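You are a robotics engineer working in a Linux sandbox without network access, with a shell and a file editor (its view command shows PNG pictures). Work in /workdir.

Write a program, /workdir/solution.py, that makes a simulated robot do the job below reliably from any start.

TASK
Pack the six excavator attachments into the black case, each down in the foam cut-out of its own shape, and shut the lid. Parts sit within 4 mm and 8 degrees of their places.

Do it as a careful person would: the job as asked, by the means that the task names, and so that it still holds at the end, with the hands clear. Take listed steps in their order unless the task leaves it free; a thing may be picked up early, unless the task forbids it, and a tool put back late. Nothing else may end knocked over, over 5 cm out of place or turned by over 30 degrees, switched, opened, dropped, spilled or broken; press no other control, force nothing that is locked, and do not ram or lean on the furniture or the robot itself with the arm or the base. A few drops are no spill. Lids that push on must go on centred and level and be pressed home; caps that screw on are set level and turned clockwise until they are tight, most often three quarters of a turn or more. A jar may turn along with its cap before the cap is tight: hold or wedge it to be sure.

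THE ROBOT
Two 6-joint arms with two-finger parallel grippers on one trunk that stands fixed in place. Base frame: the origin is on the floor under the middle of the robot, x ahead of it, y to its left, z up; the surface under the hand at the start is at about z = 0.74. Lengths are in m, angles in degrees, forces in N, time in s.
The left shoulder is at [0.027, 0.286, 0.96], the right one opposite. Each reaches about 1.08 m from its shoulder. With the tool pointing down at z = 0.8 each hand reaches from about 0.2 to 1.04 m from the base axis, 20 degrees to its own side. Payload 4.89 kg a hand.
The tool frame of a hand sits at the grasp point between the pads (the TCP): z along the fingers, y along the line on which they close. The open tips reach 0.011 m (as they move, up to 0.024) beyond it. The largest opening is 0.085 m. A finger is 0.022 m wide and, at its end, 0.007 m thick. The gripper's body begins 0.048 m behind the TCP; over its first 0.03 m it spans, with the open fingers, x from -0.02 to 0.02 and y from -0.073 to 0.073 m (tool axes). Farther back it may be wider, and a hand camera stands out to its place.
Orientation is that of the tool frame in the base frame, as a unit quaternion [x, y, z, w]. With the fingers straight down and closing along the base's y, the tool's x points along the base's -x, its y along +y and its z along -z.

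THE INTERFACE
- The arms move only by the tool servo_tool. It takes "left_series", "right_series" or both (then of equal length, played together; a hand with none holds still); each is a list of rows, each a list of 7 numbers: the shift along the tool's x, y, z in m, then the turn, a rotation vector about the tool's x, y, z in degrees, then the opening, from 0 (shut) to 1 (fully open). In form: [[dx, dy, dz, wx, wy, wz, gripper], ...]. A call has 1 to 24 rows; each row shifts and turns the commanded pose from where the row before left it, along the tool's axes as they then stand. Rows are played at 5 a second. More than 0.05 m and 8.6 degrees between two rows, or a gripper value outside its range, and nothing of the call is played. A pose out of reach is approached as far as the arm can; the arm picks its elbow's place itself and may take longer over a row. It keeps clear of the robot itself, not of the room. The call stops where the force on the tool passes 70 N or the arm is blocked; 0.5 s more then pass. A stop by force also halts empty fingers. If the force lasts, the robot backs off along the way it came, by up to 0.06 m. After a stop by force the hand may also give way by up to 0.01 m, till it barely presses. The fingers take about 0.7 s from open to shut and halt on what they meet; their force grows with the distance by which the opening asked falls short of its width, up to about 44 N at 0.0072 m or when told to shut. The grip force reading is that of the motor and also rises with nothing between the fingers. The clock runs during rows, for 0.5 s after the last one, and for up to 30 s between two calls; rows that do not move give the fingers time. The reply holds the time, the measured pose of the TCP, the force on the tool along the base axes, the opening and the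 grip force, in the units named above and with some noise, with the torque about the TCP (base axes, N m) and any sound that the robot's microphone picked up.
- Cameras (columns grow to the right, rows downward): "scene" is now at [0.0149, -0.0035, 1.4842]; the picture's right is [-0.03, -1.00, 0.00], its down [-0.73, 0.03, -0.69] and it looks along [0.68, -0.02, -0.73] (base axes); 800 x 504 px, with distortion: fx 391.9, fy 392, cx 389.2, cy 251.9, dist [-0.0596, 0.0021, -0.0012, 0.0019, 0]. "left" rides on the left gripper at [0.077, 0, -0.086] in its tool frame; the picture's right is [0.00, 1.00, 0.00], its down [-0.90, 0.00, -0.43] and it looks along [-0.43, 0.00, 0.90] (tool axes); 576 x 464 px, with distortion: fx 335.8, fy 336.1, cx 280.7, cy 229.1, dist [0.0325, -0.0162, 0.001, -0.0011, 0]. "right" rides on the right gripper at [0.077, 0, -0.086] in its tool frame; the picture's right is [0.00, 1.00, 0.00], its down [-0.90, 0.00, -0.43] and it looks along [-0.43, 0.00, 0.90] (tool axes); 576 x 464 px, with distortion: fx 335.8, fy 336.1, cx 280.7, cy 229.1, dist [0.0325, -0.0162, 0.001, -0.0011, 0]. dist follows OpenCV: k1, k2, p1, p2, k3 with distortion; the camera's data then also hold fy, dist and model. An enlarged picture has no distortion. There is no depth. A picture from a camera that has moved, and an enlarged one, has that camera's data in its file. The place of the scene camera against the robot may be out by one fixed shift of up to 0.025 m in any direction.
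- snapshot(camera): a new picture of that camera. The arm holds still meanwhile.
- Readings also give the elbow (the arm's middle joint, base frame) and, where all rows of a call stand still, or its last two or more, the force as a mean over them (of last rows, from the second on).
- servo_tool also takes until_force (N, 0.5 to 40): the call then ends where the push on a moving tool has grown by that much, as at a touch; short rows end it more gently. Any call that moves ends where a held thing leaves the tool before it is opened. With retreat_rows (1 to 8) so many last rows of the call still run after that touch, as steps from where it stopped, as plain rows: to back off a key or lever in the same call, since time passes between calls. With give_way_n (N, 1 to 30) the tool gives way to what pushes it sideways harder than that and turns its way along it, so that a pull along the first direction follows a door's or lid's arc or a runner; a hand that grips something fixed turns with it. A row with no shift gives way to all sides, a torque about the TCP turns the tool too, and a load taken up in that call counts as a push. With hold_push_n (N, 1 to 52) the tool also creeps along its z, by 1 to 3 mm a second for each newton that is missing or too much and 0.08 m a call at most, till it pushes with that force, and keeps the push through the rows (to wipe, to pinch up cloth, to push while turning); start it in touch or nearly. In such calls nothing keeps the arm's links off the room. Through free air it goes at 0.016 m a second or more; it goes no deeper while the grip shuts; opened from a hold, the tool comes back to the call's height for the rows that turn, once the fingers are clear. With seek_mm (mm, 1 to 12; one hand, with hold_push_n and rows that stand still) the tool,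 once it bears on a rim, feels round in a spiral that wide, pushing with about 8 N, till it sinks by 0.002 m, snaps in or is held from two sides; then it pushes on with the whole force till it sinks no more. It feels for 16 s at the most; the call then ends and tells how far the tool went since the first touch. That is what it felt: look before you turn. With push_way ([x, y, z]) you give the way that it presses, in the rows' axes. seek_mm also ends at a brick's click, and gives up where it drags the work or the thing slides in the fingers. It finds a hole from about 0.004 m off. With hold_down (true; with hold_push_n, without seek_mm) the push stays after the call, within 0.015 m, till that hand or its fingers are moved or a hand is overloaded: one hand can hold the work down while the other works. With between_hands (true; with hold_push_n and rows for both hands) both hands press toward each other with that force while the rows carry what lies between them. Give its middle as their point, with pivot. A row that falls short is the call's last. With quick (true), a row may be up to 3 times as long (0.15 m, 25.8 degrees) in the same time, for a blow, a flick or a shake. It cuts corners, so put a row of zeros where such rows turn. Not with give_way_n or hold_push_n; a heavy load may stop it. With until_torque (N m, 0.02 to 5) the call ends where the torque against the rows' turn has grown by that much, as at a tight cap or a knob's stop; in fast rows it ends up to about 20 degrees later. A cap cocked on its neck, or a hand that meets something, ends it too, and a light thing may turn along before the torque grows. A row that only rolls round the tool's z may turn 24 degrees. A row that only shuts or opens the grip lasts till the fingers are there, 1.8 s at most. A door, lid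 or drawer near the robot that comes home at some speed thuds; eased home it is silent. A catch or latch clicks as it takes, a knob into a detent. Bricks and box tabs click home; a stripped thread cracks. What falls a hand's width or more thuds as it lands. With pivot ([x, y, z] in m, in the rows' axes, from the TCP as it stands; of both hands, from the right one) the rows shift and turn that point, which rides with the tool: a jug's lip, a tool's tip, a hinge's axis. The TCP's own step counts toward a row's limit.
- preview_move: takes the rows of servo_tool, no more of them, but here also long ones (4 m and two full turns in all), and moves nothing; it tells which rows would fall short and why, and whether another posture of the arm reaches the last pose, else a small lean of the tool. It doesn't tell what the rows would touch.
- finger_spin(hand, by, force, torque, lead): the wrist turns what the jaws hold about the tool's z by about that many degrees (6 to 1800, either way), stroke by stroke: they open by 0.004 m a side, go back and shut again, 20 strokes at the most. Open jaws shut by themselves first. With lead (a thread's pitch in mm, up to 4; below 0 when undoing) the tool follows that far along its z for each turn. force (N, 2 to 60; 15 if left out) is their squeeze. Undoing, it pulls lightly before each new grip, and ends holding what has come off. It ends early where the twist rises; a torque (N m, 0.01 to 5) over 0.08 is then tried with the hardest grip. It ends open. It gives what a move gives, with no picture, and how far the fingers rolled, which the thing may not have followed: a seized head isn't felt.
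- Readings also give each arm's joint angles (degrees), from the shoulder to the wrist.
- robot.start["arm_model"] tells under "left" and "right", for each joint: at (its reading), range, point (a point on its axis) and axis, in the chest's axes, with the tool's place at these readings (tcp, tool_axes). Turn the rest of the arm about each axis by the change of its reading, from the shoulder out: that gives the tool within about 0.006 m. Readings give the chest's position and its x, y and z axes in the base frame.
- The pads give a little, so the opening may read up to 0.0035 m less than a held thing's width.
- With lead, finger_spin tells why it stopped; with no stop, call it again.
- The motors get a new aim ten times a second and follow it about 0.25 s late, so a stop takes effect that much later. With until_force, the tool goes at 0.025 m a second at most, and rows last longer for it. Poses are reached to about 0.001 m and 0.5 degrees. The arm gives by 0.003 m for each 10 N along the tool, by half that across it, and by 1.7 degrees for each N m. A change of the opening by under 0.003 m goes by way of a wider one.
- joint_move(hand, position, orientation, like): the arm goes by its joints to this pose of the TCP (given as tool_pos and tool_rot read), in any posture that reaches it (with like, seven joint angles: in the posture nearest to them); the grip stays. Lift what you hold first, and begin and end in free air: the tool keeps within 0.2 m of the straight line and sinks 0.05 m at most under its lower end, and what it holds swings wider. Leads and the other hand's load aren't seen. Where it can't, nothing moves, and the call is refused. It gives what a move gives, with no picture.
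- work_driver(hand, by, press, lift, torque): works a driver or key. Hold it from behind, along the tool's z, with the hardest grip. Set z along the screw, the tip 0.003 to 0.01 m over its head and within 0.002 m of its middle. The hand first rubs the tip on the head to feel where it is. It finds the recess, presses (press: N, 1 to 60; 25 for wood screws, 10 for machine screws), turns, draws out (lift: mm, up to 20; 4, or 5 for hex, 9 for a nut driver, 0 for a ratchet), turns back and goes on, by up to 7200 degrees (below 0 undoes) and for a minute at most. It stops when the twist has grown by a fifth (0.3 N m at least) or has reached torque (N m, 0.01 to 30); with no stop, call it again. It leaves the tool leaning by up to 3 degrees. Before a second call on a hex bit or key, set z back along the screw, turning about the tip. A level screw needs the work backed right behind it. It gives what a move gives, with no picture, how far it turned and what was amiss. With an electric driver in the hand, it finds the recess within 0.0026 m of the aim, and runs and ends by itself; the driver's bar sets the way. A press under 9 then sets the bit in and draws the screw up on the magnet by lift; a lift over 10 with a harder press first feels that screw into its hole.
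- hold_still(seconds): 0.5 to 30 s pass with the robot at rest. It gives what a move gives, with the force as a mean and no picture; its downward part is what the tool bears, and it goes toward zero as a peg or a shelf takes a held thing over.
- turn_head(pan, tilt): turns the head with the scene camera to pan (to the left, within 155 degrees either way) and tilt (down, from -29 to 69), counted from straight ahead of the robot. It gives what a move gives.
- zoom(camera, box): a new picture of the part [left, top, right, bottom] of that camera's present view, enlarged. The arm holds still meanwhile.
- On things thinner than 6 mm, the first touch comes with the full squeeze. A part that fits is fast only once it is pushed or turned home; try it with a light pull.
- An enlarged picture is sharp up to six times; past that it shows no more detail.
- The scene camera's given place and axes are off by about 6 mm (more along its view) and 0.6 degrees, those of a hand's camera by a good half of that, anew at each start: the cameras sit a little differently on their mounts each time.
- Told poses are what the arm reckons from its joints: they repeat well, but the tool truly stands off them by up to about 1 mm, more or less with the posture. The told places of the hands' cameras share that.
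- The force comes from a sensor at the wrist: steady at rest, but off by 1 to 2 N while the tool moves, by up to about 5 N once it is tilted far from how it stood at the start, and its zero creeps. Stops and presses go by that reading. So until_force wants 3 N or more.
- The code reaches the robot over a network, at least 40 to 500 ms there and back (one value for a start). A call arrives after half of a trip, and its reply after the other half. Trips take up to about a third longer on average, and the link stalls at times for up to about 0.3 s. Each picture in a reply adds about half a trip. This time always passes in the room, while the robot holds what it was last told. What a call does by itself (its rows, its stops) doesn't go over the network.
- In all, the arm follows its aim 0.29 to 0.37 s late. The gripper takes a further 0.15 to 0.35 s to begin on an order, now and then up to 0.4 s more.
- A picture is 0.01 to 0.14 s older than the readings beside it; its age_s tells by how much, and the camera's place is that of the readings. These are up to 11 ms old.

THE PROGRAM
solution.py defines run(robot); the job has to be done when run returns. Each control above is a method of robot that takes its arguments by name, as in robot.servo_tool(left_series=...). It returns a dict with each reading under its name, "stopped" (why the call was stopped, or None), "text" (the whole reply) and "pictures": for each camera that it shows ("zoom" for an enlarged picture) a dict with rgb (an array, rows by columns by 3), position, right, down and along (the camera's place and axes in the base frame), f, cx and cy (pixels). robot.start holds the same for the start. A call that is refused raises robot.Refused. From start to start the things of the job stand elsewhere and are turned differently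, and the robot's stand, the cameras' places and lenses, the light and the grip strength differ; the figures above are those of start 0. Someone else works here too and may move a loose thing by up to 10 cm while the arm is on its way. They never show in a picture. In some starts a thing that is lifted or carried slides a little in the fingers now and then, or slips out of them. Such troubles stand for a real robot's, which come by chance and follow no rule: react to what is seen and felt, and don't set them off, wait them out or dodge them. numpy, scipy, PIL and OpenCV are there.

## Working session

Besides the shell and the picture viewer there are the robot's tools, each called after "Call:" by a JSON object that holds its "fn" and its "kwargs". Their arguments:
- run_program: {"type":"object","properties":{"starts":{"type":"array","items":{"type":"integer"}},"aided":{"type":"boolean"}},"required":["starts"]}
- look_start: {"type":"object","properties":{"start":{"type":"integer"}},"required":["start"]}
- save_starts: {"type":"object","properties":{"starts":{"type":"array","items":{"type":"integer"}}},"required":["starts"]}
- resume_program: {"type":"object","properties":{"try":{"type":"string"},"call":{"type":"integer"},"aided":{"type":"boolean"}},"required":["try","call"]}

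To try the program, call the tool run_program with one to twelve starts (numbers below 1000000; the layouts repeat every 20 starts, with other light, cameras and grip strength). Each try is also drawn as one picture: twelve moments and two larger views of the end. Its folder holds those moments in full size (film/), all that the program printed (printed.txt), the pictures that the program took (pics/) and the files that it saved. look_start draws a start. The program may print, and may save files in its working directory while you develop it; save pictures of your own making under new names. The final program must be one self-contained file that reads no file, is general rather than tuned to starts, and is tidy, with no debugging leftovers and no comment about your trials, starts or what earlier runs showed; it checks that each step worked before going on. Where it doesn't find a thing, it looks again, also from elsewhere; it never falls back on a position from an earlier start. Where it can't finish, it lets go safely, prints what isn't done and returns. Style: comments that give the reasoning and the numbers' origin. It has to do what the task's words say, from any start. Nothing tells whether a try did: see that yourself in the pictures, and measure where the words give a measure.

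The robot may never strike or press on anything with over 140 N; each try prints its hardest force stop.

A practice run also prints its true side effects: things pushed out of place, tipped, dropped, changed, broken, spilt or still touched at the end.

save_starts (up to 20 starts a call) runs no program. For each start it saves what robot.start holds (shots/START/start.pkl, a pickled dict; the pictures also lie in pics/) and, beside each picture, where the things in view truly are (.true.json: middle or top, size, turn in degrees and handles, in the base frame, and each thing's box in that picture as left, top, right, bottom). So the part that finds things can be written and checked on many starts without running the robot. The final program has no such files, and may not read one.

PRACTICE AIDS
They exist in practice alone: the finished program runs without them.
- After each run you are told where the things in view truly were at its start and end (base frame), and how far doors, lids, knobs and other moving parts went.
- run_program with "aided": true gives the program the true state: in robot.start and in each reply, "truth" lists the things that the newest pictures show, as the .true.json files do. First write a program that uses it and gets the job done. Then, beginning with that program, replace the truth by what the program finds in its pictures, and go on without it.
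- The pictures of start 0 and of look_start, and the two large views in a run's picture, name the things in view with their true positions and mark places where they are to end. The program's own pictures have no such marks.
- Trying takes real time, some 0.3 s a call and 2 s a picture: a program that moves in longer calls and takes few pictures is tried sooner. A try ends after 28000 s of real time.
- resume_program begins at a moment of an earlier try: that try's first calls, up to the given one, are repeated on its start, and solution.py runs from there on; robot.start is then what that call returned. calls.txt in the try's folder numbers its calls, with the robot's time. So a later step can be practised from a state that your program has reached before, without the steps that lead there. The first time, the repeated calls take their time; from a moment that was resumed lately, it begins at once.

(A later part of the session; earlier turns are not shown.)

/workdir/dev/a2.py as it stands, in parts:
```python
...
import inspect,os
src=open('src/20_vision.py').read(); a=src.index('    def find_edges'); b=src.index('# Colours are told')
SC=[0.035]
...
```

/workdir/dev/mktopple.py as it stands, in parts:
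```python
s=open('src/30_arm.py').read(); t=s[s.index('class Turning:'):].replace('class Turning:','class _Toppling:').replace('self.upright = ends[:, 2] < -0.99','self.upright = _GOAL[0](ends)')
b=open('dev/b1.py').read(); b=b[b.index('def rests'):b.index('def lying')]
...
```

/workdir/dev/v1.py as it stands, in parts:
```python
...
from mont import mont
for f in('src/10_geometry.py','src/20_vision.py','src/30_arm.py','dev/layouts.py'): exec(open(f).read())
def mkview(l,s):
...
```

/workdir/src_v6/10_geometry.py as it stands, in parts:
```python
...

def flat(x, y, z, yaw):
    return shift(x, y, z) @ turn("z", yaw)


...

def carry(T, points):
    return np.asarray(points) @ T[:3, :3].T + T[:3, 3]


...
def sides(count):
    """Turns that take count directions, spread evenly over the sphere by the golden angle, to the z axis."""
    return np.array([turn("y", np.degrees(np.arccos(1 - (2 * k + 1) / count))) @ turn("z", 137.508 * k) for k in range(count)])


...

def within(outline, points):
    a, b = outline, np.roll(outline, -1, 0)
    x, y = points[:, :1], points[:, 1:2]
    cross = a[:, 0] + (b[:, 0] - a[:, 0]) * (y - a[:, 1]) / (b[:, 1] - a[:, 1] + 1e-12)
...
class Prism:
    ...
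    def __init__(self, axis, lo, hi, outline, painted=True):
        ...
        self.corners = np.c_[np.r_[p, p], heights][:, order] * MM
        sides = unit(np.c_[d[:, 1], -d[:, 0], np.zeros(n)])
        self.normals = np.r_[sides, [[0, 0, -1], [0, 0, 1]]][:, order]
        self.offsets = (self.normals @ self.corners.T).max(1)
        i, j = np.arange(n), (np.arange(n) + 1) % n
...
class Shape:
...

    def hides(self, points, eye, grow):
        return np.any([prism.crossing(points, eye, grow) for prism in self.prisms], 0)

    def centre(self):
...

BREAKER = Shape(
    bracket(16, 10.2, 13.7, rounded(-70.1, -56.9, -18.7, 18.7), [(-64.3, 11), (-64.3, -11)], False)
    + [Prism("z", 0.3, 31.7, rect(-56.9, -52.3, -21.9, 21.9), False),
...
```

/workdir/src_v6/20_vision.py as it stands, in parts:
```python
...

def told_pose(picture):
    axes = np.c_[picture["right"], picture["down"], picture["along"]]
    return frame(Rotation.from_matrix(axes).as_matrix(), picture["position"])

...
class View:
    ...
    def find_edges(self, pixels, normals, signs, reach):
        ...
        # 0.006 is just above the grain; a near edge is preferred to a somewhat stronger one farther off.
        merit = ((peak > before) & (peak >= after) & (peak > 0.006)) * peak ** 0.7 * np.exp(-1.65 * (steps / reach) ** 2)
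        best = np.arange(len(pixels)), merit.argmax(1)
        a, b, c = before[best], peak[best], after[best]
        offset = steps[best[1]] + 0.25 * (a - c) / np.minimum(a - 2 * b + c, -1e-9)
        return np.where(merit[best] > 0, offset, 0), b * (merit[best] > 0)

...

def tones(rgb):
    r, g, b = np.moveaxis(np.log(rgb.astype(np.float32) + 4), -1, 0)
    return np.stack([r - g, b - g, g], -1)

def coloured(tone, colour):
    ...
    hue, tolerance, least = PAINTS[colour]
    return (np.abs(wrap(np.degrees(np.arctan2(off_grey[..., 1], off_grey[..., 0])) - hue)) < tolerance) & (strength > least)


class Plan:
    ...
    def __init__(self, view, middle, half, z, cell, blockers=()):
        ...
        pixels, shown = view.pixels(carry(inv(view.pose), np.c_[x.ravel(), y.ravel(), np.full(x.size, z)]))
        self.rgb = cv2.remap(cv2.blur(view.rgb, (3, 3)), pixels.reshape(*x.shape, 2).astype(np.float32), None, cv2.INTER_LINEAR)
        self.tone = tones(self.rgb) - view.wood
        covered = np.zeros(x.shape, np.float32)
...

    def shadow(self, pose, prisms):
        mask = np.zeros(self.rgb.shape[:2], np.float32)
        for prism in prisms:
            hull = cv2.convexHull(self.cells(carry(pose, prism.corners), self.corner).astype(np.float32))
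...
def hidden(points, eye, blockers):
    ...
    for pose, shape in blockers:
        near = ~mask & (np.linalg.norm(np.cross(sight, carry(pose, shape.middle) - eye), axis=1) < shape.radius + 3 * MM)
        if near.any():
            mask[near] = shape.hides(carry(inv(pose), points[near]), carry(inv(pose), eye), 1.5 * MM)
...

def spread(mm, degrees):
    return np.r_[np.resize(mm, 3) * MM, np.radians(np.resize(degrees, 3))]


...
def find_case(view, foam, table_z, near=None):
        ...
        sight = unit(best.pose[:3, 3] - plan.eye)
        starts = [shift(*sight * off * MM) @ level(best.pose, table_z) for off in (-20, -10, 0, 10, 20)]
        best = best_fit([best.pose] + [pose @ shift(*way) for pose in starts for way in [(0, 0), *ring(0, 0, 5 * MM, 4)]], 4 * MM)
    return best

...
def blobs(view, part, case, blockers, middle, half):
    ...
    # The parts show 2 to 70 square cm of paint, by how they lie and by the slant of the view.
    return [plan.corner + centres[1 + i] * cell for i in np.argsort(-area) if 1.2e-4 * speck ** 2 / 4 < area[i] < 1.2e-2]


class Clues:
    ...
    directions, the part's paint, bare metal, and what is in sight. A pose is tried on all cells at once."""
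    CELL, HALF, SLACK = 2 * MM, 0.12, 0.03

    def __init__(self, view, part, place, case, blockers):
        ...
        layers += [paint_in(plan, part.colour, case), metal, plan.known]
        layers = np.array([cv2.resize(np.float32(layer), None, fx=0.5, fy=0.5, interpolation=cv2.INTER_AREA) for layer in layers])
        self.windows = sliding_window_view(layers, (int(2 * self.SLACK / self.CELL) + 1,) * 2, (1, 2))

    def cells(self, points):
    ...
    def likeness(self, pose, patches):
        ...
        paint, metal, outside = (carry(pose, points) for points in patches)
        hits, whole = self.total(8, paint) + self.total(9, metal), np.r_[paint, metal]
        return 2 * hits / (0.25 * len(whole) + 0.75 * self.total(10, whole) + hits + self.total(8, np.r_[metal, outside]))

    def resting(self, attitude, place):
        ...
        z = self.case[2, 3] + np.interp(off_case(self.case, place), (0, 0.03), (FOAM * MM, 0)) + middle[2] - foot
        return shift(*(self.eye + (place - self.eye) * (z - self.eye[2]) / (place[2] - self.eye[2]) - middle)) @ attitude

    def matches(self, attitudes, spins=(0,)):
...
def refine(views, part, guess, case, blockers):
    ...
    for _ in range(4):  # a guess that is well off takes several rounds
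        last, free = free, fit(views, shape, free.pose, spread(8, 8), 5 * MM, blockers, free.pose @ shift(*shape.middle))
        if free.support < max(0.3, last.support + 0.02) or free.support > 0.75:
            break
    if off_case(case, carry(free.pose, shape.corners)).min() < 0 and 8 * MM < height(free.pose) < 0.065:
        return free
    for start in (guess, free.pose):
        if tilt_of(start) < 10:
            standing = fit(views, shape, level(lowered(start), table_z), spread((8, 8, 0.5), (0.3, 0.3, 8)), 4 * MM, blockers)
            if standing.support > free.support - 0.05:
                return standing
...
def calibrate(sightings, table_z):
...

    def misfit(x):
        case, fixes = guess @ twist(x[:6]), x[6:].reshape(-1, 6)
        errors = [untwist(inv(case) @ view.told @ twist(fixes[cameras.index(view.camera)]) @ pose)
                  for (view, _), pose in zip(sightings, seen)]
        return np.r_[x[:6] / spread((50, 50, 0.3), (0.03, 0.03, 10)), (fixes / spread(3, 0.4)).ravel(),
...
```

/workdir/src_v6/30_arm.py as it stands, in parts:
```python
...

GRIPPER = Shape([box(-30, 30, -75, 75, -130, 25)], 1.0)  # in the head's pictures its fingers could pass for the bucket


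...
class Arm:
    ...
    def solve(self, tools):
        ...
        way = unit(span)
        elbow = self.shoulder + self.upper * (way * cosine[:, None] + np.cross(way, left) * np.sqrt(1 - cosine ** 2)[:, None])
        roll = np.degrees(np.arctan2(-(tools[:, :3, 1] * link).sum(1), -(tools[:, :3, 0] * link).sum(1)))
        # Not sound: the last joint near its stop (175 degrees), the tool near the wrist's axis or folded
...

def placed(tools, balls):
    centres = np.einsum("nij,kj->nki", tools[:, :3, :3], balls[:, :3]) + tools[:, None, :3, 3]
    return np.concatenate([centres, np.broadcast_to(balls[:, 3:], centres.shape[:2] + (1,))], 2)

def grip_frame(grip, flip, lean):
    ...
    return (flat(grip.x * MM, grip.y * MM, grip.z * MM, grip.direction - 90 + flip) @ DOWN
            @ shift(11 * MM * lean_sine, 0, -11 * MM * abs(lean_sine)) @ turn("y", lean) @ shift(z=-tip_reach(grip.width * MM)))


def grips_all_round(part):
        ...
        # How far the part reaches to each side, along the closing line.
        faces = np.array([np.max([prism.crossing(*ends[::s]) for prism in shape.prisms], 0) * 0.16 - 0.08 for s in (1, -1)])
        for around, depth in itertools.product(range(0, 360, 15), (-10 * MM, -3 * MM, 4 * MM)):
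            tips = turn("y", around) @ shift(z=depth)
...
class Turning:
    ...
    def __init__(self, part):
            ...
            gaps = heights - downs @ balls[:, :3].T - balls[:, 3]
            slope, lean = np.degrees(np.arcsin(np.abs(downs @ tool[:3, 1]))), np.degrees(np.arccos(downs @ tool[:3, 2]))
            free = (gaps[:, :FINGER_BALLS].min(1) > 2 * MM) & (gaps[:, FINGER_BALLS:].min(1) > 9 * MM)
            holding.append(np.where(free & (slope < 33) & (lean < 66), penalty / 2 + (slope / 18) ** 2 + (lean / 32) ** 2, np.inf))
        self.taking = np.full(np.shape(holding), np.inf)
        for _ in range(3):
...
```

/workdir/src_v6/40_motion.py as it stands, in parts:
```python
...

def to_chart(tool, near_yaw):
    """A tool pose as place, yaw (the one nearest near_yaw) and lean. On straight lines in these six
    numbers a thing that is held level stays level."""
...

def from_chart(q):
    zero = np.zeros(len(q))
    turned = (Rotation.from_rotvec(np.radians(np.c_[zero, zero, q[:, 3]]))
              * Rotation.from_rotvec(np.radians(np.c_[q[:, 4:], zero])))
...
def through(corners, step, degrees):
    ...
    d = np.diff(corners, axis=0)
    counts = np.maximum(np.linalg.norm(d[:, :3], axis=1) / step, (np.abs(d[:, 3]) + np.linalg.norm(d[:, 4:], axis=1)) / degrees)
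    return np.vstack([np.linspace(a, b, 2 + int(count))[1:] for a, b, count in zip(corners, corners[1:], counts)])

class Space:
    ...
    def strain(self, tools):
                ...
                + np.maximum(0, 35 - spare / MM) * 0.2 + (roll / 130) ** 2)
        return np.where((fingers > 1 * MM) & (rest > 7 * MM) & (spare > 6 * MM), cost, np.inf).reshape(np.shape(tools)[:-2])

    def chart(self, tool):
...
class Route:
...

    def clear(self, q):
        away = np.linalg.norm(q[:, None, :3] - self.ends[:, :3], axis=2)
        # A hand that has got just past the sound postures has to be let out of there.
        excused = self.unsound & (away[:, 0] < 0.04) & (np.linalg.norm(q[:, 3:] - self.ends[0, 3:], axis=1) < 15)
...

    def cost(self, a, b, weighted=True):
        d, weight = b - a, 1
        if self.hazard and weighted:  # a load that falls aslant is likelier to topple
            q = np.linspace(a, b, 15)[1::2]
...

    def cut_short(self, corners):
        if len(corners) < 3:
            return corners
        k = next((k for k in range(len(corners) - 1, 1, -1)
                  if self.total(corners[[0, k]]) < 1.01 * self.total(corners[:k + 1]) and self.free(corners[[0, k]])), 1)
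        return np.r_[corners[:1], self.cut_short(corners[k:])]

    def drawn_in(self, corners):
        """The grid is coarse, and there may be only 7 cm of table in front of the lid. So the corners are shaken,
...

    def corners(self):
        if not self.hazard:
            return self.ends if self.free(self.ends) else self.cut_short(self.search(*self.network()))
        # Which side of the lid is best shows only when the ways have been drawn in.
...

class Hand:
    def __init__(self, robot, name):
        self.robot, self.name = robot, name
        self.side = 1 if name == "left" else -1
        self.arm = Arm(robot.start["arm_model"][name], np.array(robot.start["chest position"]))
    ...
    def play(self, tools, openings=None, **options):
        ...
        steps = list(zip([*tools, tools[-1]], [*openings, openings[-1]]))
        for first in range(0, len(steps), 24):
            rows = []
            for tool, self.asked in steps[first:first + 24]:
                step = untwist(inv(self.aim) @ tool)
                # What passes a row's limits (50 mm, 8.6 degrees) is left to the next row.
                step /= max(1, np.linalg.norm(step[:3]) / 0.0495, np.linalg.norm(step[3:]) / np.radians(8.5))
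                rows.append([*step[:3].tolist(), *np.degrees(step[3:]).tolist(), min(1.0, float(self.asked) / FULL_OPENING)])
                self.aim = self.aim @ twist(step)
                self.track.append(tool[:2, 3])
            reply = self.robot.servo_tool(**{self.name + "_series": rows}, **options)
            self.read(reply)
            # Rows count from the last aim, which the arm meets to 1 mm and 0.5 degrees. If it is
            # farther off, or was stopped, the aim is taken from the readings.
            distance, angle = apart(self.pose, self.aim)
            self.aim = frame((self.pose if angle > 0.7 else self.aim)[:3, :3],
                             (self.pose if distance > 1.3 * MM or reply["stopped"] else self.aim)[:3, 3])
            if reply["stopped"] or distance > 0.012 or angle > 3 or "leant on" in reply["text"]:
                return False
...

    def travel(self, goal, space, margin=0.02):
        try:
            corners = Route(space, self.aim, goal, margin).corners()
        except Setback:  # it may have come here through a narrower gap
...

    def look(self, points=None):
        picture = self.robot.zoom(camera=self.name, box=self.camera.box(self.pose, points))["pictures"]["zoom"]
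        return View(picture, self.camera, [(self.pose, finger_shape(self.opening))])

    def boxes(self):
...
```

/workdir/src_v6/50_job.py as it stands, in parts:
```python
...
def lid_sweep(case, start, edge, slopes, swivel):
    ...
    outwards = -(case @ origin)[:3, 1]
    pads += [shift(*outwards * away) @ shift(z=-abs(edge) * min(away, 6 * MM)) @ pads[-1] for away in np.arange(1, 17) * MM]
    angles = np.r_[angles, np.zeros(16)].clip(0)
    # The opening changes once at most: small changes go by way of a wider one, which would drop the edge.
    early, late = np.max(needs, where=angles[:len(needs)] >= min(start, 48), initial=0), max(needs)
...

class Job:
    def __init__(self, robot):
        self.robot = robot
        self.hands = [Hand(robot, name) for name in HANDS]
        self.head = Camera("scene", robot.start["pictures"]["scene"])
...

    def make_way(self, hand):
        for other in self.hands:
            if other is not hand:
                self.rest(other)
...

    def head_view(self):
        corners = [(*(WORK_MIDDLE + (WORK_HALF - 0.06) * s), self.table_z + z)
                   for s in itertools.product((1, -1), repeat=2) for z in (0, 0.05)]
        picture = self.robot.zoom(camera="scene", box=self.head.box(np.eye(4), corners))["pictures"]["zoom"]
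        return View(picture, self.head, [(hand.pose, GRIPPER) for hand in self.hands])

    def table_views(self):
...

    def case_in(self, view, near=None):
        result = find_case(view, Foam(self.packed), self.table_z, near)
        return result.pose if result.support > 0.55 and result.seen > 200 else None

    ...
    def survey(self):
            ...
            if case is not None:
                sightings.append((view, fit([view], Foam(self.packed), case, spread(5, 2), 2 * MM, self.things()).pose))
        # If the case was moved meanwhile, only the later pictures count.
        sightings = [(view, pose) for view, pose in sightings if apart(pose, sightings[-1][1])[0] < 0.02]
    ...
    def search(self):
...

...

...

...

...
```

```bash
cd /workdir && cat > src/00_head.py <<'EOF'
"""Packs six excavator attachments into their foam cut-outs and shuts the case.

The cameras give no depth, and a part has only 1.5 mm of room in its cut-out. So the case and the parts are
known by their shapes, and are located by laying the edges of those shapes on the edges in the pictures.

1. Both hands look at the case from several sides. That gives its pose and corrects the cameras' told places.
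2. For each part, the hand and the grip are chosen that have room at both ends. The part is found anew from
   just above, gripped, carried low round the open lid, measured against the foam, lowered by feel and looked
   at. If no grip suits both ends, it is set down on the way and taken anew. One that slips out is looked for,
   and is stood up again if it has toppled.
3. When pictures show all six down in the foam, one hand guides the lid down between its open fingers, and a
   last picture shows whether it is shut.

A step that does not work raises Setback, and the job goes on from what the cameras then show.
Poses are 4 x 4 matrices in the base frame. Lengths are in m and angles in degrees, unless it says otherwise.
"""
EOF
cat > dev/tidy1.py <<'EOF'
import sys
def sub(fn,pairs):
    p='/workdir/src/'+fn; s=open(p).read()
    for a,b in pairs:
        assert s.count(a)==1,(fn,s.count(a),a)
        s=s.replace(a,b)
    open(p,'w').write(s)

sub('10_geometry.py',[
('''def flat(x, y, z, yaw):
''','''def flat(x, y, z, yaw):
    """A level frame, turned about the upright."""
'''),
('''def carry(T, points):
''','''def carry(T, points):
    """Points given in the frame T, in the frame that T is given in."""
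'''),
('''    return np.array([turn("y", np.degrees(np.arccos(1 - (2 * k + 1) / count))) @ turn("z", 137.508 * k) for k in range(count)])
''','''    polar = np.degrees(np.arccos(1 - (2 * np.arange(count) + 1) / count))
    return np.array([turn("y", angle) @ turn("z", 137.508 * k) for k, angle in enumerate(polar)])
'''),
('''def within(outline, points):
''','''def within(outline, points):
    """Which points lie inside an outline: a ray from them crosses it an odd number of times."""
'''),
('''        sides = unit(np.c_[d[:, 1], -d[:, 0], np.zeros(n)])
        self.normals = np.r_[sides, [[0, 0, -1], [0, 0, 1]]][:, order]
''','''        walls = unit(np.c_[d[:, 1], -d[:, 0], np.zeros(n)])
        self.normals = np.r_[walls, [[0, 0, -1], [0, 0, 1]]][:, order]
'''),
('''    def hides(self, points, eye, grow):
''','''    def hides(self, points, eye, grow):
        """Which points it hides from eye if it is grown by so much all round."""
'''),
('''BREAKER = Shape(
''','''# A part's frame: origin on the table under its middle as it lies flat, x along its length.
BREAKER = Shape(
'''),
])

sub('20_vision.py',[
('''def told_pose(picture):
''','''def told_pose(picture):
    """The camera's frame as the robot tells it: x to the picture's right, y down it, z along the view."""
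'''),
('''        merit = ((peak > before) & (peak >= after) & (peak > 0.006)) * peak ** 0.7 * np.exp(-1.65 * (steps / reach) ** 2)
''','''        is_edge = (peak > before) & (peak >= after) & (peak > 0.006)
        merit = is_edge * peak ** 0.7 * np.exp(-1.65 * (steps / reach) ** 2)
'''),
('''        offset = steps[best[1]] + 0.25 * (a - c) / np.minimum(a - 2 * b + c, -1e-9)
''','''        offset = steps[best[1]] + 0.25 * (a - c) / np.minimum(a - 2 * b + c, -1e-9)  # the top of a parabola
'''),
('''def tones(rgb):
''','''def tones(rgb):
    """log(R/G), log(B/G) and log(G). The 4 keeps the grain in dark places from making colours."""
'''),
('''    return (np.abs(wrap(np.degrees(np.arctan2(off_grey[..., 1], off_grey[..., 0])) - hue)) < tolerance) & (strength > least)
''','''    hues = np.degrees(np.arctan2(off_grey[..., 1], off_grey[..., 0]))
    return (np.abs(wrap(hues - hue)) < tolerance) & (strength > least)
'''),
('''        self.rgb = cv2.remap(cv2.blur(view.rgb, (3, 3)), pixels.reshape(*x.shape, 2).astype(np.float32), None, cv2.INTER_LINEAR)
''','''        pixels = pixels.reshape(*x.shape, 2).astype(np.float32)
        self.rgb = cv2.remap(cv2.blur(view.rgb, (3, 3)), pixels, None, cv2.INTER_LINEAR)
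'''),
('''    def shadow(self, pose, prisms):
''','''    def shadow(self, pose, prisms):
        """The cells that these prisms cover in the picture."""
'''),
('''        near = ~mask & (np.linalg.norm(np.cross(sight, carry(pose, shape.middle) - eye), axis=1) < shape.radius + 3 * MM)
''','''        passing = np.linalg.norm(np.cross(sight, carry(pose, shape.middle) - eye), axis=1)
        near = ~mask & (passing < shape.radius + 3 * MM)
'''),
('''def spread(mm, degrees):
''','''def spread(mm, degrees):
    """How far a pose may be off, along and about three axes, in m and rad."""
'''),
('''        best = best_fit([best.pose] + [pose @ shift(*way) for pose in starts for way in [(0, 0), *ring(0, 0, 5 * MM, 4)]], 4 * MM)
''','''        nudges = [(0, 0), *ring(0, 0, 5 * MM, 4)]
        best = best_fit([best.pose] + [pose @ shift(*nudge) for pose in guesses for nudge in nudges], 4 * MM)
'''),
('''        starts = [shift(*sight''','''        guesses = [shift(*sight'''),
('''    return [plan.corner + centres[1 + i] * cell for i in np.argsort(-area) if 1.2e-4 * speck ** 2 / 4 < area[i] < 1.2e-2]
''','''    least, most = 1.2e-4 * speck ** 2 / 4, 1.2e-2
    return [plan.corner + centres[1 + i] * cell for i in np.argsort(-area) if least < area[i] < most]
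'''),
('''        layers = np.array([cv2.resize(np.float32(layer), None, fx=0.5, fy=0.5, interpolation=cv2.INTER_AREA) for layer in layers])
''','''        layers = np.array([cv2.resize(np.float32(layer), None, fx=0.5, fy=0.5, interpolation=cv2.INTER_AREA)
                           for layer in layers])
'''),
('''    CELL, HALF, SLACK = 2 * MM, 0.12, 0.03
''','''    CELL, HALF, SLACK = 2 * MM, 0.12, 0.03  # a patch of paint lies up to SLACK from the part's middle
    PAINT, METAL, KNOWN = 8, 9, 10  # the layers after those of the edges
'''),
('''        hits, whole = self.total(8, paint) + self.total(9, metal), np.r_[paint, metal]
        return 2 * hits / (0.25 * len(whole) + 0.75 * self.total(10, whole) + hits + self.total(8, np.r_[metal, outside]))
''','''        hits, whole = self.total(self.PAINT, paint) + self.total(self.METAL, metal), np.r_[paint, metal]
        expected = 0.25 * len(whole) + 0.75 * self.total(self.KNOWN, whole)
        return 2 * hits / (expected + hits + self.total(self.PAINT, np.r_[metal, outside]))
'''),
('''        return shift(*(self.eye + (place - self.eye) * (z - self.eye[2]) / (place[2] - self.eye[2]) - middle)) @ attitude
''','''        ray = place - self.eye
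        return shift(*(self.eye + ray * (z - self.eye[2]) / ray[2] - middle)) @ attitude
'''),
('''        last, free = free, fit(views, shape, free.pose, spread(8, 8), 5 * MM, blockers, free.pose @ shift(*shape.middle))
''','''        last = free
        free = fit(views, shape, last.pose, spread(8, 8), 5 * MM, blockers, last.pose @ shift(*shape.middle))
'''),
('''    for start in (guess, free.pose):
        if tilt_of(start) < 10:
            standing = fit(views, shape, level(lowered(start), table_z), spread((8, 8, 0.5), (0.3, 0.3, 8)), 4 * MM, blockers)
''','''    for pose in (guess, free.pose):
        if tilt_of(pose) < 10:
            standing = fit(views, shape, level(lowered(pose), table_z), spread((8, 8, 0.5), (0.3, 0.3, 8)), 4 * MM,
                           blockers)
'''),
('''    if off_case(case, carry(free.pose, shape.corners)).min() < 0 and 8 * MM < height(free.pose) < 0.065:
        return free
''','''    if off_case(case, carry(free.pose, shape.corners)).min() < 0 and 8 * MM < height(free.pose) < 0.065:
        return free  # it lies on the case or on a part in it
'''),
('''    def misfit(x):
''','''    def misfit(x):
        """In units of what each may be off: the case stands level, a hand's camera is told to 3 mm and
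        0.4 degrees, and one picture places the case to 0.5 mm."""
'''),
])

sub('30_arm.py',[
('''        elbow = self.shoulder + self.upper * (way * cosine[:, None] + np.cross(way, left) * np.sqrt(1 - cosine ** 2)[:, None])
''','''        upper_arm = way * cosine[:, None] + np.cross(way, left) * np.sqrt(1 - cosine ** 2)[:, None]
        elbow = self.shoulder + self.upper * upper_arm
'''),
('''def placed(tools, balls):
''','''def placed(tools, balls):
    """The balls at each of the tool poses."""
'''),
('''            @ shift(11 * MM * lean_sine, 0, -11 * MM * abs(lean_sine)) @ turn("y", lean) @ shift(z=-tip_reach(grip.width * MM)))
''','''            @ shift(11 * MM * lean_sine, 0, -11 * MM * abs(lean_sine)) @ turn("y", lean)
            @ shift(z=-tip_reach(grip.width * MM)))
'''),
('''        faces = np.array([np.max([prism.crossing(*ends[::s]) for prism in shape.prisms], 0) * 0.16 - 0.08 for s in (1, -1)])
''','''        faces = np.max([[prism.crossing(*ends[::s]) for s in (1, -1)] for prism in shape.prisms], 0) * 0.16 - 0.08
'''),
('''            slope, lean = np.degrees(np.arcsin(np.abs(downs @ tool[:3, 1]))), np.degrees(np.arccos(downs @ tool[:3, 2]))
''','''            slope = np.degrees(np.arcsin(np.abs(downs @ tool[:3, 1])))  # of the line on which the fingers close
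            lean = np.degrees(np.arccos(downs @ tool[:3, 2]))
'''),
('''            holding.append(np.where(free & (slope < 33) & (lean < 66), penalty / 2 + (slope / 18) ** 2 + (lean / 32) ** 2, np.inf))
''','''            cost = penalty / 2 + (slope / 18) ** 2 + (lean / 32) ** 2
            holding.append(np.where(free & (slope < 33) & (lean < 66), cost, np.inf))
'''),
('''GRIPPER = Shape([box(-30, 30, -75, 75, -130, 25)], 1.0)  # in the head's pictures its fingers could pass for the bucket
''','''# What a gripper may hide in the head's pictures, where its grey fingers could pass for the bucket.
GRIPPER = Shape([box(-30, 30, -75, 75, -130, 25)], 1.0)
'''),
])

sub('40_motion.py',[
('''def from_chart(q):
''','''def from_chart(q):
    """The tool poses for rows of such numbers."""
'''),
('''    counts = np.maximum(np.linalg.norm(d[:, :3], axis=1) / step, (np.abs(d[:, 3]) + np.linalg.norm(d[:, 4:], axis=1)) / degrees)
''','''    turned = np.abs(d[:, 3]) + np.linalg.norm(d[:, 4:], axis=1)
    counts = np.maximum(np.linalg.norm(d[:, :3], axis=1) / step, turned / degrees)
'''),
('''        return np.where((fingers > 1 * MM) & (rest > 7 * MM) & (spare > 6 * MM), cost, np.inf).reshape(np.shape(tools)[:-2])
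''','''        possible = (fingers > 1 * MM) & (rest > 7 * MM) & (spare > 6 * MM)
        return np.where(possible, cost, np.inf).reshape(np.shape(tools)[:-2])
'''),
('''    def clear(self, q):
''','''    def clear(self, q):
        """Which poses have room. What is asked grows from that of an end by 1 mm for each cm."""
'''),
('''    def cost(self, a, b, weighted=True):
''','''    def cost(self, a, b, weighted=True):
        """The length of legs, with a degree for a mm; rising or sinking and each corner count extra."""
'''),
('''    def cut_short(self, corners):
        if len(corners) < 3:
            return corners
        k = next((k for k in range(len(corners) - 1, 1, -1)
                  if self.total(corners[[0, k]]) < 1.01 * self.total(corners[:k + 1]) and self.free(corners[[0, k]])), 1)
        return np.r_[corners[:1], self.cut_short(corners[k:])]
''','''    def cut_short(self, corners):
        """Leaves out the corners that are not needed."""
        for k in range(len(corners) - 1, 0, -1):
            leg = corners[[0, k]]
            if k == 1 or (self.total(leg) < 1.01 * self.total(corners[:k + 1]) and self.free(leg)):
                return np.r_[corners[:1], self.cut_short(corners[k:])]
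        return corners
'''),
('''    def corners(self):
''','''    def corners(self):
        """The way, as its corners in the chart."""
'''),
('''class Hand:
''','''class Hand:
    """One arm with its gripper and camera. pose and opening are the last readings; aim and asked the last orders."""

'''),
('''                rows.append([*step[:3].tolist(), *np.degrees(step[3:]).tolist(), min(1.0, float(self.asked) / FULL_OPENING)])
''','''                rows.append(np.r_[step[:3], np.degrees(step[3:]), min(1.0, self.asked / FULL_OPENING)].tolist())
'''),
('''    def travel(self, goal, space, margin=0.02):
''','''    def travel(self, goal, space, margin=0.02):
        """Takes the empty hand to goal, round whatever is in the way."""
'''),
('''    def look(self, points=None):
''','''    def look(self, points=None):
        """A picture from the hand's camera, enlarged to these points if any are given."""
'''),
])

sub('50_job.py',[
('''    pads += [shift(*outwards * away) @ shift(z=-abs(edge) * min(away, 6 * MM)) @ pads[-1] for away in np.arange(1, 17) * MM]
''','''    pads += [shift(*outwards * away) @ shift(z=-abs(edge) * min(away, 6 * MM)) @ pads[-1]
             for away in np.arange(1, 17) * MM]
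'''),
('''class Job:
''','''class Job:
    """What is known of the table, and the steps of the job."""

'''),
('''    def make_way(self, hand):
''','''    def make_way(self, hand):
        """Only one hand works at a time; the other goes to rest."""
'''),
('''    def head_view(self):
''','''    def head_view(self):
        """The head's picture of the table."""
'''),
('''    def case_in(self, view, near=None):
''','''    def case_in(self, view, near=None):
        """The case's pose if the picture shows enough of it, else None."""
'''),
('''                sightings.append((view, fit([view], Foam(self.packed), case, spread(5, 2), 2 * MM, self.things()).pose))
''','''                result = fit([view], Foam(self.packed), case, spread(5, 2), 2 * MM, self.things())
                sightings.append((view, result.pose))
'''),
('''        if cases[0] is not None:
''','''        if cases[0] is not None:  # the head's camera is off by as much as it misplaced the case
'''),
('''        finds = [find_part(view, part, place, self.case, lid)[0] for place in blobs(view, part, self.case, lid, middle, half)[:4]]
''','''        places = blobs(view, part, self.case, lid, middle, half)[:4]
        finds = [find_part(view, part, place, self.case, lid)[0] for place in places]
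'''),
('''        """Looks closely at a place for the part, however it may lie. A wrong pose may fit one picture, but not three."""
''','''        """Looks closely at a place for the part, however it lies. A wrong pose may fit one picture, but not three."""
'''),
('''        finds = [(find.merit, find.pose) for view in views for spot in blobs(view, part, self.case, lid, place, 0.11)[:2]
''','''        finds = [(find.merit, find.pose) for view in views
                 for spot in blobs(view, part, self.case, lid, place, 0.11)[:2]
'''),
('''                    if part in self.lost() and nearest(place, self.trail[part.name]) < 0.16 and nearest(place, tried[part.name]) > 0.04:
''','''                    if (part in self.lost() and nearest(place, self.trail[part.name]) < 0.16
                            and nearest(place, tried[part.name]) > 0.04):
'''),
('''            return inv(case) @ fit([view], part.shape, seat, spread((1, 1, 0.1), (0.1, 0.1, 2)), 2.5 * MM, blockers).pose
''','''            on_floor = fit([view], part.shape, seat, spread((1, 1, 0.1), (0.1, 0.1, 2)), 2.5 * MM, blockers)
            return inv(case) @ on_floor.pose
'''),
('''            at = np.array([pose @ turn("z", t) @ grips @ tips @ turn("x", cant) @ inv(tips) for t in part.turns for cant in cants])
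''','''            at = np.array([pose @ turn("z", t) @ grips @ tips @ turn("x", cant) @ inv(tips)
                           for t in part.turns for cant in cants])
'''),
('''        (x0, y0), (x1, y1) = np.maximum(ground.min_bound + roll, (0.4, -0.5)), np.minimum(ground.max_bound - roll, (0.9, 0.5))
''','''        x0, y0 = np.maximum(ground.min_bound + roll, (0.4, -0.5))
        x1, y1 = np.minimum(ground.max_bound - roll, (0.9, 0.5))
'''),
('''        grid = grid[obstacles.room(np.c_[grid, np.tile((self.table_z + 0.03, part.shape.radius + roll), (len(grid), 1))]) > 0.01]
''','''        balls = np.c_[grid, np.tile((self.table_z + 0.03, part.shape.radius + roll), (len(grid), 1))]
        grid = grid[obstacles.room(balls) > 0.01]
'''),
('''        return [place for _, place in leading(zip(merits, (shift(*xy, self.table_z) for xy in grid)), 10, distance=0.07)]
''','''        places = [shift(*xy, self.table_z) for xy in grid]
        return [place for _, place in leading(zip(merits, places), 10, distance=0.07)]
'''),
('''            return Move(costs[k], hand, keys[k], grip.width * MM, picks[k], places[k], inv(grip_frame(grip, flip, lean)), relay)
''','''            held = inv(grip_frame(grip, flip, lean))
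            return Move(costs[k], hand, keys[k], grip.width * MM, picks[k], places[k], held, relay)
'''),
('''        headings = np.array([spot @ turn("z", yaw) for spot in self.spots(part, 0.02) for yaw in range(0, 360, 30)]).reshape(-1, 4, 4)
''','''        headings = np.array([spot @ turn("z", yaw) for spot in self.spots(part, 0.02) for yaw in range(0, 360, 30)])
        if not len(headings):
            return []
'''),
('''            tools = poses @ turning.grips[k][0]
            return 0.6 * Space(hand.arm, obstacles, turning.grips[k][1] + REACH_IN).strain([tools, tools @ shift(z=-STAND_OFF)]).max(0)
''','''            tool, width, _ = turning.grips[k]
            stages = [poses @ tool, poses @ tool @ shift(z=-STAND_OFF)]
            return 0.6 * Space(hand.arm, obstacles, width + REACH_IN).strain(stages).max(0)
'''),
('''[:40 * bool(len(headings))]:
''','''[:40]:
'''),
('''                         + self.hazard(self.ground(), headings[:, :3, 3]) + [np.dot(apart(goal, pose), (3, 1 / 90)) for goal in goals])
''','''                         + self.hazard(self.ground(), headings[:, :3, 3])
                         + [np.dot(apart(goal, pose), (3, 1 / 90)) for goal in goals])
'''),
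('''    def choose(self, part):
''','''    def choose(self, part):
        """The least awkward next move for a part."""
'''),
('''            result = fit([hand.look()], part.shape, pose, spread((3, 3, 1.5), (1, 1, 3)), 3 * MM, self.things(part) + [(self.case, BASE)])
''','''            # The fingers shut only if the part is still between them.
            result = fit([hand.look()], part.shape, pose, spread((3, 3, 1.5), (1, 1, 3)), 3 * MM,
                         self.things(part) + [(self.case, BASE)])
'''),
('''            if not hand.holding():
                hand.move(shift(z=0.04) @ hand.aim)
                raise Setback(f"the {part.name} slipped out") from None
''','''            if not hand.holding():
                self.failures[move.key] += 0.5  # a grip that keeps losing the part gives way to another
                hand.move(shift(z=0.04) @ hand.aim)
                raise Setback(f"the {part.name} slipped out") from None
'''),
('''            urgent = part in self.lost() or off_case(self.case, carry(self.where[part.name], part.shape.corners)).min() < 0
''','''            urgent = (part in self.lost()
                      or off_case(self.case, carry(self.where[part.name], part.shape.corners)).min() < 0)
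'''),
('''        kinds = [(0, (first, 0, last), swivel) for last in (55, 59, 48) for first in (0, -20, -35) for swivel in (0, 25, -25)]
        kinds += [(edge, (first, middle, last), -edge * swivel) for last in (45, 52, 35)
                  for first, middle in ((0, 0), (20, 20), (32, 32), (41, 41), (-15, 0)) for swivel in (40, 55, 20) for edge in (1, -1)]
''','''        kinds = [(0, (first, 0, last), swivel) for last in (55, 59, 48) for first in (0, -20, -35)
                 for swivel in (0, 25, -25)]
        kinds += [(edge, (first, middle, last), -edge * swivel) for last in (45, 52, 35)
                  for first, middle in ((0, 0), (20, 20), (32, 32), (41, 41), (-15, 0))
                  for swivel in (40, 55, 20) for edge in (1, -1)]
'''),
('''                    bodies = [np.r_[placed(T @ tool[None], hand_balls(opening)[FINGER_BALLS:])[0], placed(T[None], links)[0]]
''','''                    # All but the fingers must also keep off the lid as it moves.
                    bodies = [np.r_[placed(T @ tool[None], hand_balls(opening)[FINGER_BALLS:])[0],
                                    placed(T[None], links)[0]]
'''),
('''    def measure_lid(self):
''','''    def measure_lid(self):
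        """Looks how far the lid stands open."""
'''),
('''    def shut_lid(self):
''','''    def shut_lid(self):
        """Guides the lid down from wherever it stands, and looks that it is shut."""
'''),
])
EOF
python3 dev/tidy1.py; cat src/*.py > tmp/all.py; awk 'length>120{print FILENAME":"FNR": "length": "$0}' src/*.py
```

```text
src/40_motion.py:181: 121:         self.pose = frame(Rotation.from_quat(reply[self.name + "_tool_rot"]).as_matrix(), reply[self.name + "_tool_pos"])
```

```bash
cd /workdir && ls runs | wc -l; grep -l "case is not where" runs/*/printed.txt; grep -h "Setback" runs/*/printed.txt | sed 's/^\[[0-9]*\] //' | sed 's/compactor\|breaker\|bucket\|ripper\|coupler\|magnet/X/' | sort | uniq -c | sort -rn; ls runs/023_start241; cat > dev/d3.py <<'EOF'
import glob,re,numpy as np
n=0
for run in sorted(glob.glob('runs/0[12]*')):
    try: txt=open(run+'/trace.txt').read().split('\n')
    except: continue
    n+=1
    known={}; taken=set(); out=[]
    for l in txt:
        if 'SURVEY' in l:
            for m in re.finditer(r"'(\w+)': '\(([-\d.]+) ([-\d.]+)",l): known[m[1]]=np.array([float(m[2]),float(m[3])])
        m=re.search(r"AGAIN (\w+) \('\(([-\d.]+) ([-\d.]+)",l)
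        if m and m[1] not in taken:
            p=np.array([float(m[2]),float(m[3])])
            if m[1] in known and np.linalg.norm(p-known[m[1]])>12: out.append((l[:5],m[1],round(np.linalg.norm(p-known[m[1]]))))
            known[m[1]]=p
        m=re.search(r"AGAIN (\w+) False",l)
        if m and m[1] not in taken: out.append((l[:5],m[1],'gone'))
        m=re.search(r"fit take (\w+)",l)
        if m: taken.add(m[1])
    if out: print(run,out)
print(n)
EOF
python3 dev/d3.py
```

```text
85
     70 Setback: the X slipped out
     36 Setback: a hand has no free way
     33 Setback: the X is not where it was
     22 Setback: no hand has room to take the X to its place
     15 Setback: the X was not found as it was last seen
     10 Setback: the X could not be gripped
      9 Setback: the tries are used up
      7 Setback: the X does not go into its cut-out
      5 Setback: the X keeps changing its place
      3 Setback: the lid stands 78 degrees open
      3 Setback: the X has slid too far in the fingers
      2 Setback: the lid stands 103 degrees open
      1 Setback: the X is not down in its cut-out
calls.txt
film
film.png
pics
printed.txt
solution.py
trace.txt
views.pkl
runs/010_start0 [('[ 48 ', 'breaker', 77)]
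runs/010_start1 [('[ 55 ', 'bucket', 75)]
runs/017_start47 [('[128 ', 'ripper', 71)]
runs/018_start18 [('[199 ', 'magnet', 66)]
runs/020_start0 [('[149 ', 'bucket', 58), ('[151 ', 'bucket', 38)]
runs/021_start201 [('[119 ', 'magnet', 75)]
runs/021_start203 [('[ 24 ', 'compactor', 56)]
runs/022_start209 [('[ 83 ', 'ripper', 62)]
runs/022_start221 [('[ 28 ', 'compactor', 26)]
52
```

```bash
cd /workdir && cat > dev/tidy2.py <<'EOF'
exec(open('/workdir/dev/tidy1.py').read().split("sub('10_geometry.py'")[0])
sub('40_motion.py',[
('''def to_chart(tool, near_yaw):
''','''def call(robot, control, **arguments):
    """The reply of one of the robot's controls. A refusal is a setback like any other."""
    try:
        return getattr(robot, control)(**arguments)
    except robot.Refused as refusal:
        raise Setback(f"{control} was refused: {refusal}") from None


def to_chart(tool, near_yaw):
'''),
('''        self.pose = frame(Rotation.from_quat(reply[self.name + "_tool_rot"]).as_matrix(), reply[self.name + "_tool_pos"])
''','''        axes = Rotation.from_quat(reply[self.name + "_tool_rot"]).as_matrix()
        self.pose = frame(axes, reply[self.name + "_tool_pos"])
'''),
('''        for first in range(0, len(steps), 24):
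            rows = []
            for tool, self.asked in steps[first:first + 24]:
                step = untwist(inv(self.aim) @ tool)
''','''        for first in range(0, len(steps), 24):  # the most rows that a call takes
            rows, aim = [], self.aim
            for tool, opening in steps[first:first + 24]:
                step = untwist(inv(aim) @ tool)
'''),
('''min(1.0, self.asked / FULL_OPENING)].tolist())
                self.aim = self.aim @ twist(step)
''','''min(1.0, opening / FULL_OPENING)].tolist())
                aim = aim @ twist(step)
'''),
('''            reply = self.robot.servo_tool(**{self.name + "_series": rows}, **options)
            self.read(reply)
''','''            reply = call(self.robot, "servo_tool", **{self.name + "_series": rows}, **options)
            self.read(reply)
            self.asked = opening
'''),
('''            distance, angle = apart(self.pose, self.aim)
            self.aim = frame((self.pose if angle > 0.7 else self.aim)[:3, :3],
                             (self.pose if distance > 1.3 * MM or reply["stopped"] else self.aim)[:3, 3])
''','''            distance, angle = apart(self.pose, aim)
            self.aim = frame((self.pose if angle > 0.7 else aim)[:3, :3],
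                             (self.pose if distance > 1.3 * MM or reply["stopped"] else aim)[:3, 3])
'''),
('''        picture = self.robot.zoom(camera=self.name, box=self.camera.box(self.pose, points))["pictures"]["zoom"]
        return View(picture, self.camera, [(self.pose, finger_shape(self.opening))])
''','''        reply = call(self.robot, "zoom", camera=self.name, box=self.camera.box(self.pose, points))
        return View(reply["pictures"]["zoom"], self.camera, [(self.pose, finger_shape(self.opening))])
'''),
])
sub('50_job.py',[
('''        picture = self.robot.zoom(camera="scene", box=self.head.box(np.eye(4), corners))["pictures"]["zoom"]
        return View(picture, self.head, [(hand.pose, GRIPPER) for hand in self.hands])
''','''        reply = call(self.robot, "zoom", camera="scene", box=self.head.box(np.eye(4), corners))
        return View(reply["pictures"]["zoom"], self.head, [(hand.pose, GRIPPER) for hand in self.hands])
'''),
('''        attempt(lambda: job.rest(hand))
''','''        attempt(partial(job.rest, hand))
'''),
])
EOF
python3 dev/tidy2.py; awk 'length>120{print FILENAME":"FNR": "length": "$0}' src/*.py; sed -n 185,225p src/40_motion.py
cat > dev/movecase.py <<'EOF'


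# makes the program believe the case is elsewhere, as if it had been moved after the survey or later
_sv=Job.pack; _CNT=[0]
def pack(self,part):
    _CNT[0]+=1
    if _CNT[0] in (1,5):
        d=shift(0.0,-0.06,0)@turn('z',12) if _CNT[0]==1 else shift(0.05,-0.04,0)@turn('z',-15)
        self.case=self.case@d; print('MOVED CASE')
    return _sv(self,part)
Job.pack=pack
EOF
dev/build.sh dev/movecase.py; cat dev/t8.py | head -30
```

```text
        self.camera = Camera(name, robot.start["pictures"][name], self.pose)
        self.track = []  # the places that it has been sent to

    def read(self, reply):
        axes = Rotation.from_quat(reply[self.name + "_tool_rot"]).as_matrix()
        self.pose = frame(axes, reply[self.name + "_tool_pos"])
        self.opening = reply[self.name + "_opening"]

    def play(self, tools, openings=None, **options):
        """One row for each tool pose, and one more to come to rest. Tells whether it got to the last."""
        openings = [self.asked] * len(tools) if openings is None else list(openings)
        steps = list(zip([*tools, tools[-1]], [*openings, openings[-1]]))
        for first in range(0, len(steps), 24):  # the most rows that a call takes
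            rows, aim = [], self.aim
            for tool, opening in steps[first:first + 24]:
                step = untwist(inv(aim) @ tool)
                # What passes a row's limits (50 mm, 8.6 degrees) is left to the next row.
                step /= max(1, np.linalg.norm(step[:3]) / 0.0495, np.linalg.norm(step[3:]) / np.radians(8.5))
                rows.append(np.r_[step[:3], np.degrees(step[3:]), min(1.0, opening / FULL_OPENING)].tolist())
                aim = aim @ twist(step)
                self.track.append(tool[:2, 3])
            reply = call(self.robot, "servo_tool", **{self.name + "_series": rows}, **options)
            self.read(reply)
            self.asked = opening
            # Rows count from the last aim, which the arm meets to 1 mm and 0.5 degrees. If it is
            # farther off, or was stopped, the aim is taken from the readings.
            distance, angle = apart(self.pose, aim)
            self.aim = frame((self.pose if angle > 0.7 else aim)[:3, :3],
                             (self.pose if distance > 1.3 * MM or reply["stopped"] else aim)[:3, 3])
            if reply["stopped"] or distance > 0.012 or angle > 3 or "leant on" in reply["text"]:
                return False
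        return True

    def move(self, tool, step=0.04, **options):
        """A short, straight move."""
        start = to_chart(self.aim, 0)
        return self.play(from_chart(through([start, to_chart(tool, start[3])], step, 8)), **options)

    def follow(self, corners, step):
        """Each corner is given twice, so that the arm, which lags, does not cut it."""
        if not self.play(from_chart(through(np.repeat(corners, 2, 0)[1:-1], step, 8))):
2061 solution.py
exec(open('dev/lib.py').read())
def _route(sp,a,b,m):
    try: return Route(sp,a,b,m).corners()
    except Setback: return None
Space.route=_route
def rand_layout(seed):
    r=np.random.default_rng(seed); j=setup(seed%20)
    if seed<20: return j
    cx,cy=r.uniform(.64,.83),r.uniform(-.15,.155); yaw=r.uniform(-180,180) if seed%2 else r.normal(-80,50)
    j.case=flat(cx,cy,.74,yaw); j.where={}
    for p in PARTS:
        side=1 if p.name in('breaker','magnet','coupler') else -1
        for _ in range(1000):
            pose=flat(np.clip(cx+r.uniform(-.25,.18),.45,.93),cy+side*r.uniform(.16,.45),.74,r.uniform(-180,180))
            if abs(pose[1,3])>.5 or np.hypot(pose[0,3]-.06,abs(pose[1,3])-.42)>.9: continue
            ob=j.obstacles(None); ob.table_z=0; pts=carry(pose,p.shape.points[::10]); pts=np.r_[pts,pts+(0,0,.05)]
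            if ob.room(np.c_[pts,0*pts[:,0]],.06).min()>.035: break
        j.where[p.name]=pose
    return j
if __name__=='__main__':
  for i in range(int(sys.argv[1]),int(sys.argv[2])):
    j=rand_layout(i); out=[]; t0=time.time(); todo=list(PARTS); n=0; worst=0; bad=False
    while todo and n<16:
        part=todo.pop(0); n+=1
        keep=j.where[part.name]
        try: m=j.choose(part)
        except Setback: j.where[part.name]=keep; out.append(part.name[:4]+":NONE"); todo.append(part); continue
        h=m.hand; h.opening=m.width+REACH_IN; worst=max(worst,m.cost)
        a=j.space(h).route(h.aim,m.pick@shift(z=-STAND_OFF),0.02)
        j.trodden.append(j.where.pop(part.name)[:2,3])
```

Call:
{"fn": "run_program", "kwargs": {"starts": [0,3], "aided": true}}

```text
start 0: the program ran to its end; ended at 504 s after 198 calls; force stops 0; side effects: none; picture: runs/025_start0/film.png
truly, at the start (base frame, m): attachment case middle [0.805, -0.058, 0.756], turned 0.0 degrees; breaker attachment middle [0.778, 0.246, 0.756], turned 75.0 degrees; trench bucket middle [0.799, -0.251, 0.757], turned 126.0 degrees; ripper attachment middle [0.56, -0.097, 0.756], turned 175.0 degrees; plate compactor middle [0.654, -0.376, 0.763], turned 134.0 degrees; lifting magnet middle [0.679, 0.134, 0.762], turned 49.0 degrees; quick coupler middle [0.562, 0.28, 0.756], turned 0.0 degrees; attachment case lid middle [0.805, 0.098, 0.874], turned to 100.0 degrees (shut 0.0, open 100.0)
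truly, at the end (base frame, m): attachment case middle [0.822, -0.057, 0.756], turned 2.0 degrees; breaker attachment middle [0.76, -0.007, 0.768], turned 2.0 degrees; trench bucket middle [0.9, -0.004, 0.769], turned 2.0 degrees; ripper attachment middle [0.728, -0.099, 0.768], turned 93.0 degrees; lifting magnet middle [0.865, -0.11, 0.774], turned 87.0 degrees; quick coupler middle [0.937, -0.099, 0.768], turned 93.0 degrees; blue elbow middle [0.565, 0.614, 0.766], turned -90.0 degrees; relief valve middle [0.57, 0.656, 0.767], turned -90.0 degrees; pressure gauge middle [0.57, 0.702, 0.766], turned -90.0 degrees; electric cross screwdriver middle [0.759, 0.698, 0.899], turned -90.0 degrees; fitting block middle [0.57, 0.68, 0.751], turned -90.0 degrees; cross screwdriver middle [0.76, 0.614, 0.841], turned -90.0 degrees; red elbow middle [0.565, 0.746, 0.766], turned -90.0 degrees
truly, parts that move: attachment case lid turns from 0 (shut) to 100 (open) degrees: 100 at the start, -0 to 100 on the way, -0 at the end
[22] MOVED CASE
[38] Setback: the case is not where it was
[96] MOVED CASE
[111] Setback: the case is not where it was
[198] All six parts are packed and the lid is shut.
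real 609 cpu 106

start 3: the program ran to its end; ended at 516 s after 195 calls; force stops 0; side effects: none; picture: runs/025_start3/film.png
truly, at the start (base frame, m): attachment case middle [0.655, 0.03, 0.756], turned -59.0 degrees; breaker attachment middle [0.583, 0.345, 0.756], turned 56.0 degrees; trench bucket middle [0.451, -0.335, 0.757], turned -92.0 degrees; ripper attachment middle [0.722, -0.249, 0.756], turned 75.0 degrees; plate compactor middle [0.55, -0.218, 0.763], turned 60.0 degrees; lifting magnet middle [0.475, 0.327, 0.762], turned -101.0 degrees; quick coupler middle [0.52, 0.488, 0.756], turned 54.0 degrees; attachment case lid middle [0.788, 0.109, 0.874], turned to 100.0 degrees (shut 0.0, open 100.0); cross screwdriver middle [0.66, 0.664, 0.841], turned -90.0 degrees
truly, at the end (base frame, m): attachment case middle [0.655, 0.029, 0.756], turned -59.0 degrees; breaker attachment middle [0.67, 0.108, 0.768], turned -59.0 degrees; lifting magnet middle [0.629, -0.033, 0.774], turned -135.0 degrees; quick coupler middle [0.674, -0.093, 0.768], turned 31.0 degrees; cross screwdriver middle [0.66, 0.664, 0.841], turned -90.0 degrees; electric cross screwdriver middle [0.659, 0.748, 0.899], turned -90.0 degrees; blue elbow middle [0.465, 0.664, 0.766], turned -90.0 degrees; relief valve middle [0.47, 0.706, 0.767], turned -90.0 degrees; way bar (green end pushed in: it drives in; red: o middle [0.654, 0.748, 0.848], slid to 0.005 (shut -0.005, open 0.005); pressure gauge middle [0.47, 0.752, 0.766], turned -90.0 degrees; fitting block middle [0.47, 0.73, 0.751], turned -90.0 degrees
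truly, parts that move: attachment case lid turns from 0 (shut) to 100 (open) degrees: 100 at the start, -0 to 100 on the way, -0 at the end; way bar (green end pushed in: it drives in; red: o slides from -5 (shut) to 5 (open) mm: 5 at the start, 5 to 5 on the way, 5 at the end; electric cross screwdriver shaft turns from 0 (shut) to 360 (open) degrees: 0 at the start, 0 to 0 on the way, 0 at the end
[21] MOVED CASE
[36] Setback: the case is not where it was
[91] MOVED CASE
[107] Setback: the case is not where it was
[137] Setback: the coupler slipped out
[195] All six parts are packed and the lid is shut.
real 610 cpu 94
```

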